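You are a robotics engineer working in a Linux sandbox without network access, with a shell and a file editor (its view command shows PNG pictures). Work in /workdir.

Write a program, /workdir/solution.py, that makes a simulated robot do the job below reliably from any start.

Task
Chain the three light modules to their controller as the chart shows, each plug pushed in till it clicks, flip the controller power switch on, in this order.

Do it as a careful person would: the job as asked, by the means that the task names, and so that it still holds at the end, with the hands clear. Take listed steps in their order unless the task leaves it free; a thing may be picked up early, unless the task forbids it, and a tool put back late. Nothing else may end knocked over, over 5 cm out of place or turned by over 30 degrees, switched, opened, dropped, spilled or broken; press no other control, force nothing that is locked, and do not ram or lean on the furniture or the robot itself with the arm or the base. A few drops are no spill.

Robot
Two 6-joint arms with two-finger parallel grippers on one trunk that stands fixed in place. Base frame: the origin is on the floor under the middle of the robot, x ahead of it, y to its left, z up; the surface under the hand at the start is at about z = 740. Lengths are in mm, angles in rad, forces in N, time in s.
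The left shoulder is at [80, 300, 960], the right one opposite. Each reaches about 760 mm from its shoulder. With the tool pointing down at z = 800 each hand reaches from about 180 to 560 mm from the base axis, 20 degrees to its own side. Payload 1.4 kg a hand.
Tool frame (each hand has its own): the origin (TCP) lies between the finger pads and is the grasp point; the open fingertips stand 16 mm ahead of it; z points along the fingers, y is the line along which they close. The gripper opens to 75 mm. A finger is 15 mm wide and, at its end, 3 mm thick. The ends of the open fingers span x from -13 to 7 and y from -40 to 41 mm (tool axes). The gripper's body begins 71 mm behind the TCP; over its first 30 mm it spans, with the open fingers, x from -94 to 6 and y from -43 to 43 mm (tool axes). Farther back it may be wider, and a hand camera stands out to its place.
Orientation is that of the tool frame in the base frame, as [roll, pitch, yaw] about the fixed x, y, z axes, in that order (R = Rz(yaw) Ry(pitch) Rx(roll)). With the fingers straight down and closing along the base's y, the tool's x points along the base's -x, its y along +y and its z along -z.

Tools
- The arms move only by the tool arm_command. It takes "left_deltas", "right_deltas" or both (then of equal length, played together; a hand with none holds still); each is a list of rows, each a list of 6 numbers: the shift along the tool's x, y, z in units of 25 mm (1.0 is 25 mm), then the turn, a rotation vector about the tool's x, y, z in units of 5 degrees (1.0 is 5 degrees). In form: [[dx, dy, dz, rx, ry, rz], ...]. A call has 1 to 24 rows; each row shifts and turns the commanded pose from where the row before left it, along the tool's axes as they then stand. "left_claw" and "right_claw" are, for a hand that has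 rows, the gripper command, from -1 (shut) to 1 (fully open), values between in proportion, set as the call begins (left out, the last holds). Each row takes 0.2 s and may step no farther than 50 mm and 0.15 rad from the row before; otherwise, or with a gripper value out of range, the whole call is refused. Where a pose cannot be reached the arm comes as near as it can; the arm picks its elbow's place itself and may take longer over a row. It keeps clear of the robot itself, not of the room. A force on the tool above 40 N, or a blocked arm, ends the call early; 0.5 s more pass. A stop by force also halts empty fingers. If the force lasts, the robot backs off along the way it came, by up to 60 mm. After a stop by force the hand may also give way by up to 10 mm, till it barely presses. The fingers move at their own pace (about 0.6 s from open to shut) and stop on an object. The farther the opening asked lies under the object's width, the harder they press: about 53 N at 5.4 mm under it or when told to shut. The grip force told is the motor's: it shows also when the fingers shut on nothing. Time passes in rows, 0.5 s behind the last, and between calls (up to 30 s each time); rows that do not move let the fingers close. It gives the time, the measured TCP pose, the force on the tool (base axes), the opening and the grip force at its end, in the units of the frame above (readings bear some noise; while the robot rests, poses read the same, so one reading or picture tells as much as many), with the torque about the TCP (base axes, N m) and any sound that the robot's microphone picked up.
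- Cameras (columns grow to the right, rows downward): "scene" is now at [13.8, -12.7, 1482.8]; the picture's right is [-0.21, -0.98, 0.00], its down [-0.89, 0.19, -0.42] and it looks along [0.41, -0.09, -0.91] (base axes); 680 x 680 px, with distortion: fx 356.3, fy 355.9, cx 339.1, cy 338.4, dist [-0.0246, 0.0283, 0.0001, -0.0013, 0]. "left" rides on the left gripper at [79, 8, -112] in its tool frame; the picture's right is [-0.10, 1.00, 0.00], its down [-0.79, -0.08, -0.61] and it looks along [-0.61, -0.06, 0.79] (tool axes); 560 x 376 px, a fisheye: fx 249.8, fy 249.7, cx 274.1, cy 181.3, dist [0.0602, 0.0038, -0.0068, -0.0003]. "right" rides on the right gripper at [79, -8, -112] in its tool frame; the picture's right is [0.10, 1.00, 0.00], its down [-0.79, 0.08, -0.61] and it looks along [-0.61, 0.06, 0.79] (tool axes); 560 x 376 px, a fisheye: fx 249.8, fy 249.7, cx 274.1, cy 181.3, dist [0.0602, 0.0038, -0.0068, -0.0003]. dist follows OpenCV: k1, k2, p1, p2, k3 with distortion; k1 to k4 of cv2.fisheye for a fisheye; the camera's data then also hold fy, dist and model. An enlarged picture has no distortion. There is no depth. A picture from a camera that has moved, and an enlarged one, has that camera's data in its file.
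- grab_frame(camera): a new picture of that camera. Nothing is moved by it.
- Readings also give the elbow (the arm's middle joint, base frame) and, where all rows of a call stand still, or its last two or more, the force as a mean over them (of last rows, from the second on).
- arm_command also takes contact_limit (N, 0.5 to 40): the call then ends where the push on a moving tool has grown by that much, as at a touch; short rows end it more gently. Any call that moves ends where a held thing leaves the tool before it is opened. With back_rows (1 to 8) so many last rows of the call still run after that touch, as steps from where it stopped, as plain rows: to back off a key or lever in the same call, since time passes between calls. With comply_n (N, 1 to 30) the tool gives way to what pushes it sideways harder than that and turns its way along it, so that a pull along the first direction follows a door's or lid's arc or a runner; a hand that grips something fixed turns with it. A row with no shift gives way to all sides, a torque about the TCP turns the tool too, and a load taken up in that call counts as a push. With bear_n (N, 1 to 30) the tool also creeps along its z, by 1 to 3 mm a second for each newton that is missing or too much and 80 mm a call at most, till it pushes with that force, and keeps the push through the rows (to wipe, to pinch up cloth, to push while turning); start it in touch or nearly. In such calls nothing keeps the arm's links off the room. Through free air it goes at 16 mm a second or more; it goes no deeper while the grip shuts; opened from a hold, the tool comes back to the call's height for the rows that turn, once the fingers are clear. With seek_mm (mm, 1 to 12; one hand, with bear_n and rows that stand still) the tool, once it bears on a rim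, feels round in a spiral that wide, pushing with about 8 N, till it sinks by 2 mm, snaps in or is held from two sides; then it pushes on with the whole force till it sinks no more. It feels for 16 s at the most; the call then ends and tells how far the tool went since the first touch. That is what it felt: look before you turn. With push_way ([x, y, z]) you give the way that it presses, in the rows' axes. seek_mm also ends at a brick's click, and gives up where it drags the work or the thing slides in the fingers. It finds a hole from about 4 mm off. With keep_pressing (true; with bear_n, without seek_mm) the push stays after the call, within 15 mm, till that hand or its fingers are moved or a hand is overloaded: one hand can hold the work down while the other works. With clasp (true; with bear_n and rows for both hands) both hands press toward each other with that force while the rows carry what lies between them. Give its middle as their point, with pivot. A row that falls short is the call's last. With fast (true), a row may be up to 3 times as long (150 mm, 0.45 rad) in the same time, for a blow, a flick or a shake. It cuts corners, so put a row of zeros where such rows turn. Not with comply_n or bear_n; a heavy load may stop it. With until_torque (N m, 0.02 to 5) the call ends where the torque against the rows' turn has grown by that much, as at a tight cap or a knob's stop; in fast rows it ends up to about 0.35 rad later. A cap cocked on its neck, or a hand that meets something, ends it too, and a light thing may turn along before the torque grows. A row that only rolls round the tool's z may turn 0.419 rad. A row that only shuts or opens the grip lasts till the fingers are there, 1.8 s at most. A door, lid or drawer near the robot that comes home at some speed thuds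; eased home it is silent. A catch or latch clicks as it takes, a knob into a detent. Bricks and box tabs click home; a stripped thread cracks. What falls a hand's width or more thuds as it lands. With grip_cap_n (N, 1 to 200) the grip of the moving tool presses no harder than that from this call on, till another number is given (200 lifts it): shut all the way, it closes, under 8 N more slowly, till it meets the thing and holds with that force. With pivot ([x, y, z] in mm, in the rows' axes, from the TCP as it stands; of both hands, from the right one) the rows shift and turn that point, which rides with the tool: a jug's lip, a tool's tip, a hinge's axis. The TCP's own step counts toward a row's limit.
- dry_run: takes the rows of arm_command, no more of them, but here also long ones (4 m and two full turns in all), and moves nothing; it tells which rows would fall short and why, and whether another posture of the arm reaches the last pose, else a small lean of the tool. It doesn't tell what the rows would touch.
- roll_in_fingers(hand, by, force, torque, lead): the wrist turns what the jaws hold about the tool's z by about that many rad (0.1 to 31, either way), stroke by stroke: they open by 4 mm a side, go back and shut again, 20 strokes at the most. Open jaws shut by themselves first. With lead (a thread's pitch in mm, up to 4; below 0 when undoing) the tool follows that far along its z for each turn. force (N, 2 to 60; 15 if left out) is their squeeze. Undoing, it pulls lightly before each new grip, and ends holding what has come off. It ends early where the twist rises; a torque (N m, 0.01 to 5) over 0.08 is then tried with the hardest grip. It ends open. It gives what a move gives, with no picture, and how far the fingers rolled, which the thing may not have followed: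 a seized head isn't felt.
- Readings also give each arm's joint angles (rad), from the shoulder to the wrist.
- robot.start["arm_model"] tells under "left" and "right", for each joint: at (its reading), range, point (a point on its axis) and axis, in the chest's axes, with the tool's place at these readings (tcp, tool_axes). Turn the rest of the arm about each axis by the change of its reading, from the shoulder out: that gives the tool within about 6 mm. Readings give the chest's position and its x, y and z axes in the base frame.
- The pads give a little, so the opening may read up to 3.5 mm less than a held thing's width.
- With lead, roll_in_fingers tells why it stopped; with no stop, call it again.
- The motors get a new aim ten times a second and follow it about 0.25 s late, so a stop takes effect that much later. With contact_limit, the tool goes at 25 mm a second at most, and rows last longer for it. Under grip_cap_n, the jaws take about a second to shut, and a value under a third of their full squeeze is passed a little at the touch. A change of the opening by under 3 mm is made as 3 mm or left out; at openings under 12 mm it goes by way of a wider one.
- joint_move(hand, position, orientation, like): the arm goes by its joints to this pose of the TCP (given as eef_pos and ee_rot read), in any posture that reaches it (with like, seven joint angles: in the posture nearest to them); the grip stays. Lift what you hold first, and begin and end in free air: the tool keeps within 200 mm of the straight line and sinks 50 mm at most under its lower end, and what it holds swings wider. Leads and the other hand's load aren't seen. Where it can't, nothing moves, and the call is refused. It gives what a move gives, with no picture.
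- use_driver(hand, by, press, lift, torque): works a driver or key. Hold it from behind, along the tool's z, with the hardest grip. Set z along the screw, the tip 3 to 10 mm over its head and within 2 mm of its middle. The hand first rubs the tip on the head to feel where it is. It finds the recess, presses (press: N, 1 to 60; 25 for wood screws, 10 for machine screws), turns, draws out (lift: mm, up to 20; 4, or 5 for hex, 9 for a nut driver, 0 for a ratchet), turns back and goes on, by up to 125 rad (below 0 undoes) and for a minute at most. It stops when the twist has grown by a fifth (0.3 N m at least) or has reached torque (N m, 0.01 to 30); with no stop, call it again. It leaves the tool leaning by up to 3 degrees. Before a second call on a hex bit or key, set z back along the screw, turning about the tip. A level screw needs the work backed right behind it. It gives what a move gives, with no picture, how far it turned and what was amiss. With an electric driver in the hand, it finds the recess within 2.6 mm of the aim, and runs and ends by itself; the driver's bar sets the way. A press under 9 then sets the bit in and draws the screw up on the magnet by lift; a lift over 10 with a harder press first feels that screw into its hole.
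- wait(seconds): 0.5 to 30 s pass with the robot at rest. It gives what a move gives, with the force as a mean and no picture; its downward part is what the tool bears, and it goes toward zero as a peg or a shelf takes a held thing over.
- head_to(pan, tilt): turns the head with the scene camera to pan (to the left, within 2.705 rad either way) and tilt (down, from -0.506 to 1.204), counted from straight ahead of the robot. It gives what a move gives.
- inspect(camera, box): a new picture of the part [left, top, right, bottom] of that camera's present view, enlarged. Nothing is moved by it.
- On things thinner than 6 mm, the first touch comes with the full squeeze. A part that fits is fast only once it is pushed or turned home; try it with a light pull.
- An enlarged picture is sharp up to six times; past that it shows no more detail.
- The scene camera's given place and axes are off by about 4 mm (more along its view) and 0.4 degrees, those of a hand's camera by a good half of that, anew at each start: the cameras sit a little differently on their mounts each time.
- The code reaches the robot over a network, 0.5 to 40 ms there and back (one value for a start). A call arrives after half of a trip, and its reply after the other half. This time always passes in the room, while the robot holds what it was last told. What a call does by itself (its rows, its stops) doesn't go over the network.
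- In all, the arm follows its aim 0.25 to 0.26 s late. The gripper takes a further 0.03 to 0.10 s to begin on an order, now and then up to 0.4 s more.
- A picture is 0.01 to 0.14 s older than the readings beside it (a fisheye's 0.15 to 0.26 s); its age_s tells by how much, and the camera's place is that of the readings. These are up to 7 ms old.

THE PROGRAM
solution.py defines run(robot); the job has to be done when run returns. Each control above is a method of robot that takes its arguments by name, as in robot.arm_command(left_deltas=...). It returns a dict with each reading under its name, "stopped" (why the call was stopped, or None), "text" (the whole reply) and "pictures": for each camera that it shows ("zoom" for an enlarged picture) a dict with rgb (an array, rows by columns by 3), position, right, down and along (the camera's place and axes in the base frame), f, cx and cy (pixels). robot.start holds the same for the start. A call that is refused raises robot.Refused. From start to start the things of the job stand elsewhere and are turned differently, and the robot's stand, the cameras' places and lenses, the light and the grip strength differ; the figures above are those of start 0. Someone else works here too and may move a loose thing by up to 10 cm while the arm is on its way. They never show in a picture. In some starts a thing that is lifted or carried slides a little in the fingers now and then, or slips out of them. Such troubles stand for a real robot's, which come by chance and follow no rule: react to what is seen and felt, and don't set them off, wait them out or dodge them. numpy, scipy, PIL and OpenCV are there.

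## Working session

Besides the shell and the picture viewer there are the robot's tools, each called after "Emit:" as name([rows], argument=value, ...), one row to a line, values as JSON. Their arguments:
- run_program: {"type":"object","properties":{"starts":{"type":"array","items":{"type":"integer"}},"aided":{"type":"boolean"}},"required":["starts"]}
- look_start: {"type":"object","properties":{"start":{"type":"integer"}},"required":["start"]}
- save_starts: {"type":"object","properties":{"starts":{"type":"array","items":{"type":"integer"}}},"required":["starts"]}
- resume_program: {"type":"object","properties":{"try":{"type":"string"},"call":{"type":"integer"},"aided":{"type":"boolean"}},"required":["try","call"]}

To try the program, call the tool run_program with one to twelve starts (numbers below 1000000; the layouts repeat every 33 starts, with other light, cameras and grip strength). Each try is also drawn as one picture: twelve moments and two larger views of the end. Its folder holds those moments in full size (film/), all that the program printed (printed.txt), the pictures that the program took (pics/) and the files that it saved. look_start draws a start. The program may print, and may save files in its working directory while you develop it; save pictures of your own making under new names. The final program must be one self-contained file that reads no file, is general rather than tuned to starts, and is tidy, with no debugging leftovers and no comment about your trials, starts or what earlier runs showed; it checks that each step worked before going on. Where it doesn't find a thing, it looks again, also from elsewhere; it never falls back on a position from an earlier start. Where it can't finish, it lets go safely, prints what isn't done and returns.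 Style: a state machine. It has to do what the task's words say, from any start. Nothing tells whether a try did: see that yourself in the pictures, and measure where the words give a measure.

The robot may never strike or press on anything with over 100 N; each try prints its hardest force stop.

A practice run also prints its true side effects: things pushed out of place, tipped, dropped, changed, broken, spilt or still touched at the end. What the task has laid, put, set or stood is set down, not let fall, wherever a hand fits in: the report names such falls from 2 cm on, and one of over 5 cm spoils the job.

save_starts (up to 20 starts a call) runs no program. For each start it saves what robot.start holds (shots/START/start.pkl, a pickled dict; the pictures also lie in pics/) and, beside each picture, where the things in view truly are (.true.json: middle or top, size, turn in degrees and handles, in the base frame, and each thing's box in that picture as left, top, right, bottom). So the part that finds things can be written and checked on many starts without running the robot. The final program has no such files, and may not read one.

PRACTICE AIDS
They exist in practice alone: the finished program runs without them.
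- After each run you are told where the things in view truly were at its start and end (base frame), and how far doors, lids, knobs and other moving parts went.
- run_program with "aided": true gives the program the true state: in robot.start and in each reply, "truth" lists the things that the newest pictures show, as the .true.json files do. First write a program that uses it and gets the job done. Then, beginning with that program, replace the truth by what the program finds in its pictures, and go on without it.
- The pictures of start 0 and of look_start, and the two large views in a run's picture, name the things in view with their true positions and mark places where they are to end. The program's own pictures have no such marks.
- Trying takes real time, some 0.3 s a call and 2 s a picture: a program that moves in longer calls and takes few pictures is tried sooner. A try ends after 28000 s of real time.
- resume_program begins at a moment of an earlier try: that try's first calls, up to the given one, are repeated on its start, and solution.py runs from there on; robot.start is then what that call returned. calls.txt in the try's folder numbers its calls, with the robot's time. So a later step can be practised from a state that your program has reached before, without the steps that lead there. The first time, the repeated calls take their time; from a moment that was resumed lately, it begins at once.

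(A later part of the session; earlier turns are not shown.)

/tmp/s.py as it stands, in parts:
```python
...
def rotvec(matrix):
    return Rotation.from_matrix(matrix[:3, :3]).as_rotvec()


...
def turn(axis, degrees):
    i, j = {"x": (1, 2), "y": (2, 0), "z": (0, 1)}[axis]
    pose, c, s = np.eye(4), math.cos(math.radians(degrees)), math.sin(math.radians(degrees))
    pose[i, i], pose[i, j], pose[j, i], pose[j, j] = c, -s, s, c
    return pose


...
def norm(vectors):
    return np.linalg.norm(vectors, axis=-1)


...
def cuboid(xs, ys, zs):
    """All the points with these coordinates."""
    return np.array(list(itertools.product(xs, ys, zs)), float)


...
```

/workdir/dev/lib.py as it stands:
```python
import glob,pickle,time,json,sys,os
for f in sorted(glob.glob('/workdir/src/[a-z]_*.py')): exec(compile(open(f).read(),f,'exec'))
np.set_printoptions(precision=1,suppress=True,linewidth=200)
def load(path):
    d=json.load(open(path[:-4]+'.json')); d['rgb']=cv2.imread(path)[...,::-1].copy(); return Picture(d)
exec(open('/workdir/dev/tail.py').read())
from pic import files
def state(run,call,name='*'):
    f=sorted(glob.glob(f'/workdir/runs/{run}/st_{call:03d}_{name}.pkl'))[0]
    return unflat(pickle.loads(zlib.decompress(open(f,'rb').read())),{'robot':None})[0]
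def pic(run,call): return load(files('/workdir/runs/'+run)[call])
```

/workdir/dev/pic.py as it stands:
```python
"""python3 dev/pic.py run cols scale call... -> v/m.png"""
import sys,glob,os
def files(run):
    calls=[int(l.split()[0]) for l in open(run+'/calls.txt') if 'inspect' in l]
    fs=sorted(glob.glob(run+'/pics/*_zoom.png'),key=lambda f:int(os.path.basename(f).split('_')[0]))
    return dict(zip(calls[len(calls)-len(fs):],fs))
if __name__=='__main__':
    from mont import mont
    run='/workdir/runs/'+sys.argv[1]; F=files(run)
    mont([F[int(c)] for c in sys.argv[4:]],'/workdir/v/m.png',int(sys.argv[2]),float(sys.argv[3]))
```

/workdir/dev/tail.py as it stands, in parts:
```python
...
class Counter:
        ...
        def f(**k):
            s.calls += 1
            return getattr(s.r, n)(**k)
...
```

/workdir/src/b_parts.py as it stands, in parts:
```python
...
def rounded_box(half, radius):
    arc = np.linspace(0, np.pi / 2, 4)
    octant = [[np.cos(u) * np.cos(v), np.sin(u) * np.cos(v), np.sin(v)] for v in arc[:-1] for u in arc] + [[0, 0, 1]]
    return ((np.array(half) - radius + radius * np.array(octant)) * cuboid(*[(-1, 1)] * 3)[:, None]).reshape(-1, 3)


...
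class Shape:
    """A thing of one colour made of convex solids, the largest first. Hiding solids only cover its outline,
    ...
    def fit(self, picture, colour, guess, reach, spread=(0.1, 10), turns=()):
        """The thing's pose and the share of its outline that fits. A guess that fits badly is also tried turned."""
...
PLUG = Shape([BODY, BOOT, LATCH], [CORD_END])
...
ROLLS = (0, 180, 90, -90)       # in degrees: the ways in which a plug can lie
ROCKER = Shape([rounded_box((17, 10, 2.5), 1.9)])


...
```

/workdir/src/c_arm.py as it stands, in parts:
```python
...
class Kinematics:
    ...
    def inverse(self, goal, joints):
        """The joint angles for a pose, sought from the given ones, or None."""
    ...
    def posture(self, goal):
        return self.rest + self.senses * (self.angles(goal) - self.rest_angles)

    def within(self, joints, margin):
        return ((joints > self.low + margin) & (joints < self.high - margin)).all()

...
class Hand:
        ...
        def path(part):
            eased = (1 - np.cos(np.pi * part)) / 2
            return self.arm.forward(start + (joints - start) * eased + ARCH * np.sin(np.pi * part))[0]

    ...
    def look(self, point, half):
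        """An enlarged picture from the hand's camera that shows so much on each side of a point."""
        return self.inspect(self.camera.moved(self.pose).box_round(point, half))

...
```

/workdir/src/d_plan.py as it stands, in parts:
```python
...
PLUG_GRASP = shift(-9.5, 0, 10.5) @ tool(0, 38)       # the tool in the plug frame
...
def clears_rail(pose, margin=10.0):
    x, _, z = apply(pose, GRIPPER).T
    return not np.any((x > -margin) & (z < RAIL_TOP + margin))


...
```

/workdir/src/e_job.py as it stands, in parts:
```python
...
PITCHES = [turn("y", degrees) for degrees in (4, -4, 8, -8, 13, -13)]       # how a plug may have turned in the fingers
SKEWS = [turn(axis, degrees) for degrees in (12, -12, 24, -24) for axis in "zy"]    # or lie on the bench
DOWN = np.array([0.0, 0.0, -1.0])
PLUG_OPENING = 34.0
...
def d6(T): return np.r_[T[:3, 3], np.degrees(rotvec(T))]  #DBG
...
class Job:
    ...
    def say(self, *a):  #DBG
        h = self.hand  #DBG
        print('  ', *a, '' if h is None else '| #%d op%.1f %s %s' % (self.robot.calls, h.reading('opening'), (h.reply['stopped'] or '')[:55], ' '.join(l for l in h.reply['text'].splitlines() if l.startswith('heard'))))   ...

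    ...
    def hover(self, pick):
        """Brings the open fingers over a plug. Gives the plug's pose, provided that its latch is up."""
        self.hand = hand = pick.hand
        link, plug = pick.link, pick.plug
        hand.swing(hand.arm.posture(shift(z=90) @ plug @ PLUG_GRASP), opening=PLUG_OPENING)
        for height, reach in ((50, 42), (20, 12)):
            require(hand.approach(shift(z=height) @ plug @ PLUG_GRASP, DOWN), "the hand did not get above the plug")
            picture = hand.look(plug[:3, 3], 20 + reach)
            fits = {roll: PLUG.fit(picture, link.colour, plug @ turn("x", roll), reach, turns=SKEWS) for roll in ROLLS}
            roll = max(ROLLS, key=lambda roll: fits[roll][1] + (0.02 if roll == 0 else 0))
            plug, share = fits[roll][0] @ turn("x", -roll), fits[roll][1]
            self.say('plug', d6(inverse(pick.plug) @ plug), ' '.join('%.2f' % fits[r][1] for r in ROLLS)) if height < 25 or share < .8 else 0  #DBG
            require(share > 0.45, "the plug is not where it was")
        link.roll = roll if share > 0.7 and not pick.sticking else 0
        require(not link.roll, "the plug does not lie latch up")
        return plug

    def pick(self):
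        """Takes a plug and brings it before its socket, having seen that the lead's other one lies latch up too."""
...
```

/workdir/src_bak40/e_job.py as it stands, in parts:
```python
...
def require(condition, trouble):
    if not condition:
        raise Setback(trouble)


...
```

View /workdir/v/m.png

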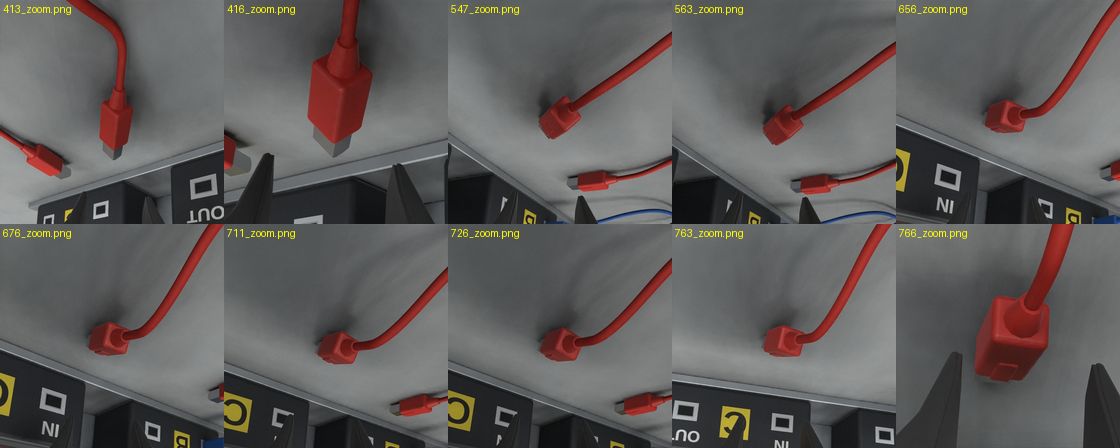

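```bash
cd /workdir && python3 - <<'EOF'
def edit(f,a,b):
    s=open(f).read(); assert s.count(a)==1,(f,a,s.count(a)); open(f,'w').write(s.replace(a,b))
E='src/e_job.py'; B='src/b_parts.py'
edit(E,'''SKEWS = [turn(axis, degrees) for degrees in (12, -12, 24, -24) for axis in "zy"]    # or lie on the bench
''','')
edit(B,'''ROCKER = Shape([rounded_box((17, 10, 2.5), 1.9)])
''','''SKEWS = [turn("z", yaw) @ turn("y", pitch)      # a kink in the cord may hold it askew and nose down
         for yaw, pitch, _ in sorted(cuboid(range(-60, 61, 15), range(0, 46, 15), [0]), key=norm)[1:]]
ROCKER = Shape([rounded_box((17, 10, 2.5), 1.9)])


def find_plug(picture, colour, guess, reach):
    """The pose that a lying plug would have latch up, its roll from there, and the share of its outline that fits."""
    found, _ = PLUG.fit(picture, colour, guess, reach, turns=SKEWS)
    fits = {roll: max((PLUG.fit(picture, colour, pose @ turn("x", roll), reach) for pose in (guess, found)),
                      key=lambda fit: fit[1]) for roll in ROLLS}
    roll = max(ROLLS, key=lambda roll: fits[roll][1] + (0.02 if roll == 0 else 0))
    find_plug.shares = ' '.join('%.2f' % fits[r][1] for r in ROLLS)  #DBG
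    return fits[roll][0] @ turn("x", -roll), roll, fits[roll][1]
''')
edit(E,'''            picture = hand.look(plug[:3, 3], 20 + reach)
            fits = {roll: PLUG.fit(picture, link.colour, plug @ turn("x", roll), reach, turns=SKEWS) for roll in ROLLS}
            roll = max(ROLLS, key=lambda roll: fits[roll][1] + (0.02 if roll == 0 else 0))
            plug, share = fits[roll][0] @ turn("x", -roll), fits[roll][1]
            self.say('plug', d6(inverse(pick.plug) @ plug), ' '.join('%.2f' % fits[r][1] for r in ROLLS)) if height < 25 or share < .8 else 0  #DBG
            require(share > 0.45, "the plug is not where it was")
''','''            plug, roll, share = find_plug(hand.look(plug[:3, 3], 20 + reach), link.colour, plug, reach)
            self.say('plug', d6(inverse(pick.plug) @ plug), find_plug.shares) if height < 25 or share < .8 else 0  #DBG
            require(share > 0.55, "the plug is not where it was")
            grasp = plug @ PLUG_GRASP
            room = pick.sticking or clears_rail(inverse(self.bench) @ grasp, -8)
            require(room and hand.arm.within(hand.arm.posture(grasp), 0), "the plug cannot be taken as it lies")
''')
EOF
cd dev; cat > t19.py <<'EOF'
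exec(open('/workdir/dev/lib.py').read())
from multiprocessing import Pool
def one(f):
    run=f.split('/')[-2]; call=int(os.path.basename(f)[3:6]); F=files('/workdir/runs/'+run)
    job=state(run,call,'PICK'); out=[]
    nxt=min(int(os.path.basename(f)[3:6]) for f in glob.glob(f'/workdir/runs/{run}/st_*') if int(os.path.basename(f)[3:6])>call)
    cs=[c for c in sorted(F) if call<c<=nxt][:4]; pks=[p for p in (job.plan.partner,job.plan) if p]
    for pk,cc in zip(pks,(cs[:2],cs[2:])):
        plug=pk.plug
        for c,reach in zip(cc,(42,12)):
            t=time.process_time(); plug,roll,share=find_plug(load(F[c]),pk.link.colour,plug,reach); d=inverse(pk.plug)@plug; g=plug@PLUG_GRASP
            ok=(pk.sticking or clears_rail(inverse(job.bench)@g,-8)) and pk.hand.arm.within(pk.hand.arm.posture(g),0)
            out.append((norm(rotvec(d))>.4 or share<.85 or roll or not ok,'%s %d %s %s %s %.1fs'%(run,c,find_plug.shares,np.r_[d[:3,3],Rotation.from_matrix(d[:3,:3]).as_euler('ZYX',degrees=True)].round().astype(int),'' if ok else 'NOROOM',time.process_time()-t)))
    return out
fs=sorted(sum((glob.glob(f'/workdir/runs/{r}_*/st_*_PICK.pkl') for r in sys.argv[1:]),[]))
with Pool(2) as p: R=sum(p.map(one,fs,1),[])
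print(len(R)); print('\n'.join(r[1] for r in R if r[0]))
EOF
OMP_NUM_THREADS=1 timeout 570 python3 t19.py 056 055 040 041 042 044
```

```text
570
041_start231 367 0.93 1.00 0.66 0.66 [ -8   0 -10   1   2   2]  0.4s
041_start231 369 0.90 0.99 0.63 0.79 [-7 -1 -9  1  2  2]  0.6s
041_start237 405 0.94 1.00 0.73 0.66 [-15 -11   3   1   0  -5]  0.4s
041_start237 407 0.86 0.94 0.70 0.72 [-16  -9   4   1   1  -5]  0.7s
041_start239 211 0.93 1.00 0.70 0.70 [-7  7  0  0  1  1]  0.4s
041_start239 213 0.90 0.99 0.62 0.78 [-7  7  1  0  2  1]  0.7s
042_start277 282 0.81 0.73 0.56 0.50 [13  5  3  3 -1  0]  1.8s
042_start277 284 0.68 0.56 0.33 0.57 [12  4  3  3 -1  0]  3.2s
042_start277 325 0.79 0.74 0.64 0.52 [16 -3  4  3 -3  0]  1.8s
042_start277 327 0.67 0.64 0.43 0.52 [14 -3  4  3 -2 -1]  3.0s
042_start285 82 0.93 1.00 0.62 0.90 [-3 -9 -1 -3  2 -1]  0.4s
042_start285 84 0.88 0.96 0.60 0.75 [ -1 -10  -1  -3   2  -2]  0.8s
055_start341 295 0.49 0.49 0.55 0.56 [-25  -4  19   2  41  -1]  1.7s
055_start341 297 0.52 0.52 0.58 0.61 [-22  -6  29   1  67   0] NOROOM 3.3s
055_start341 301 0.93 1.00 0.65 0.66 [ 5 -5 -7  3 -3  0]  0.4s
055_start341 303 0.90 0.98 0.60 0.75 [ 5 -5 -6  3 -3  0]  0.7s
056_start341 369 0.57 0.56 0.57 0.59 [-18   0  12  -1  42  -1]  1.5s
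056_start341 371 0.41 0.41 0.47 0.38 [-26   0  15   0  35   7]  3.1s
056_start341 375 0.93 1.00 0.72 0.72 [ 7 -1 -6  4 -6 -1]  0.4s
056_start341 377 0.90 0.98 0.59 0.75 [ 8  0 -6  4 -5 -1]  0.7s
056_start341 497 0.49 0.53 0.48 0.44 [ 12   3  -9 -26   8  18]  1.6s
056_start341 513 0.45 0.58 0.35 0.36 [ -1   3   6  30  43 -28]  1.6s
056_start341 603 1.00 0.91 0.66 0.68 [  0   0   0 -24  27  -1]  0.5s
056_start341 623 1.00 0.91 0.67 0.68 [ -2  -1   0 -22  27  -1]  0.5s
056_start341 658 0.99 0.91 0.69 0.69 [  5   4   1 -22  27   8]  0.7s
056_start341 672 1.00 0.91 0.66 0.68 [  2   2   1 -22  27   8]  0.6s
056_start341 709 1.00 0.90 0.60 0.73 [ -1   1   0 -20  29  -1]  0.7s
056_start341 711 1.00 0.92 0.53 0.42 [ -1  -1   4 -20  29  -2]  0.7s
056_start341 753 0.42 0.49 0.41 0.39 [-10   3   4  63  50  -3]  1.6s
056_start341 767 0.42 0.41 0.40 0.38 [-14   6  10  55  51  -3]  1.5s
```

```bash
cd /workdir/dev; cat > t20.py <<'EOF'
exec(open('/workdir/dev/lib.py').read())
from multiprocessing import Pool
SK=[turn("z",a)@turn("y",b)@turn("x",c) for a,b,c in sorted(cuboid(range(-60,61,15),range(-15,61,15),range(-60,61,20)),key=norm)[1:]]
def one(a):
    run,c=a; call=max(k for k in (int(os.path.basename(f)[3:6]) for f in glob.glob(f'/workdir/runs/{run}/st_*_PICK.pkl')) if k<c)
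    job=state(run,call,'PICK'); pk=job.plan.partner or job.plan
    plug,s=PLUG.fit(pic(run,c),'red',pk.plug,42,turns=SK); d=inverse(pk.plug)@plug
    return '%d %.2f %s'%(c,s,np.r_[d[:3,3],Rotation.from_matrix(d[:3,:3]).as_euler('ZYX',degrees=True)].round().astype(int))
with Pool(2) as p: print('\n'.join(p.map(one,[('055_start341',295)]+[('056_start341',c) for c in (369,497,513,753,767)],1)))
EOF
OMP_NUM_THREADS=1 timeout 570 python3 t20.py
```

```text
295 0.89 [  5  -3   0   2 -14  37]
369 0.94 [  4   2   1   0 -15  48]
497 1.00 [ -1   1   1 -14  20  38]
513 0.91 [  5   1   2 -14  20  37]
753 1.00 [  0   0   0 -13  20  43]
767 1.00 [  5   4   0 -15  20  43]
```

```bash
cd /workdir && python3 - <<'EOF'
def edit(f,a,b):
    s=open(f).read(); assert s.count(a)==1,(f,a,s.count(a)); open(f,'w').write(s.replace(a,b))
E='src/e_job.py'; B='src/b_parts.py'
edit(B,'''SKEWS = [turn("z", yaw) @ turn("y", pitch)      # a kink in the cord may hold it askew and nose down
         for yaw, pitch, _ in sorted(cuboid(range(-60, 61, 15), range(0, 46, 15), [0]), key=norm)[1:]]
''','''SKEWS = [turn("z", yaw) @ turn("y", pitch) @ turn("x", roll)        # in which a kinked cord may hold it
         for yaw, pitch, roll in sorted(cuboid(range(-45, 46, 15), range(-15, 46, 15), (0, -38, 38)), key=norm)[1:]]
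''')
edit(E,'''            grasp = plug @ PLUG_GRASP
            room = pick.sticking or clears_rail(inverse(self.bench) @ grasp, -8)
            require(room and hand.arm.within(hand.arm.posture(grasp), 0), "the plug cannot be taken as it lies")
''','''            room = pick.sticking or clears_rail(inverse(self.bench) @ plug @ PLUG_GRASP, -8)
            reached = hand.arm.within(hand.arm.posture(plug @ PLUG_GRASP), 0)
            require(room and reached and plug[2, 2] > 0.6, "the plug cannot be taken as it lies")
''')
EOF
cd dev; sed -i 's/pk.hand.arm.posture(g),0)$/pk.hand.arm.posture(g),0) and plug[2,2]>.6/; s/or share<.85 or roll or not ok/or share<.85 or not ok/' t19.py; OMP_NUM_THREADS=1 timeout 570 python3 t19.py 056 055 042; cd ..; ls runs/056_start341/st_*SURVEY* | tr '\n' ' ' | sed 's/runs.056_start341.st_//g; s/_SURVEY.pkl//g'
```

```text
218
042_start277 282 0.81 0.74 0.61 0.60 [13  5  2  3 -2 -1]  4.8s
042_start277 284 0.68 0.56 0.41 0.57 [12  4  3  3 -1  0]  7.9s
042_start277 325 0.79 0.74 0.64 0.52 [16 -3  4  3 -3  0]  4.8s
042_start277 327 0.67 0.64 0.43 0.52 [14 -3  4  3 -2 -1]  8.3s
055_start341 295 0.94 1.00 0.69 0.70 [  5  -3   0   2 -15  39] NOROOM 1.1s
055_start341 297 0.93 0.98 0.77 0.78 [  4  -3   0   2 -15  39] NOROOM 0.7s
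056_start341 369 0.94 1.00 0.74 0.72 [  4   2   1   0 -16  48] NOROOM 1.2s
056_start341 371 0.93 1.00 0.65 0.65 [  5   2   1   0 -16  48] NOROOM 0.7s
056_start341 497 1.00 0.91 0.71 0.72 [ -1   1   1 -14  20  38] NOROOM 1.7s
056_start341 513 1.00 0.91 0.70 0.59 [  6   1   2 -14  20  38] NOROOM 1.6s
056_start341 603 1.00 0.91 0.66 0.68 [  0   0   0 -24  27  -1]  0.7s
056_start341 623 1.00 0.91 0.67 0.68 [ -2  -1   0 -22  27  -1]  0.7s
056_start341 658 0.99 0.91 0.69 0.69 [  5   4   1 -22  27   8]  1.0s
056_start341 672 1.00 0.91 0.66 0.68 [  2   2   1 -22  27   8]  1.0s
056_start341 709 1.00 0.90 0.60 0.73 [ -1   1   0 -20  29  -1]  0.9s
056_start341 711 1.00 0.92 0.53 0.42 [ -1  -1   4 -20  29  -2]  0.8s
056_start341 753 1.00 0.91 0.69 0.55 [  0   0   0 -13  20  43]  1.8s
056_start341 767 1.00 0.91 0.71 0.62 [  5   4   0 -15  20  43]  1.8s
035 055 070 103 123 144 188 225 245 266 307 341 362 385 406 451 469 489 506 522 543 566 589 611 631 651 666 680 701 746 761 
```

```bash
cd /workdir && ls && cat mk && wc -l src/*
```

```text
dev
final_v1.py
final_v2.py
mk
pics
runs
shots
solution.py
src
src_bak40
src_bak45
start0
v
#!/bin/bash
# ./mk = debug build; ./mk final; ./mk exp FILE; ./mk resume RUN CALL [FILE]
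cd /workdir
if [ "$1" = final ]; then cat src/*.py | grep -v '#DBG$' > /tmp/s.py; python3 dev/tidy.py /tmp/s.py > solution.py
else cat src/*.py dev/tail.py > solution.py
  if [ "$1" = exp ]; then cat $2 >> solution.py; fi
  if [ "$1" = resume ]; then f=$(ls -t runs/$2/st_$(printf %03d $3)_*.pkl | head -1); echo $f; echo "RESUME = ($3, '$(base64 -w0 $f)')" >> solution.py; [ -n "$4" ] && cat $4 >> solution.py; fi
fi
python3 -c "import ast;ast.parse(open('solution.py').read())" && wc -l solution.py
  257 src/a_geom.py
  339 src/b_parts.py
  216 src/c_arm.py
  374 src/d_plan.py
  352 src/e_job.py
 1538 total
```

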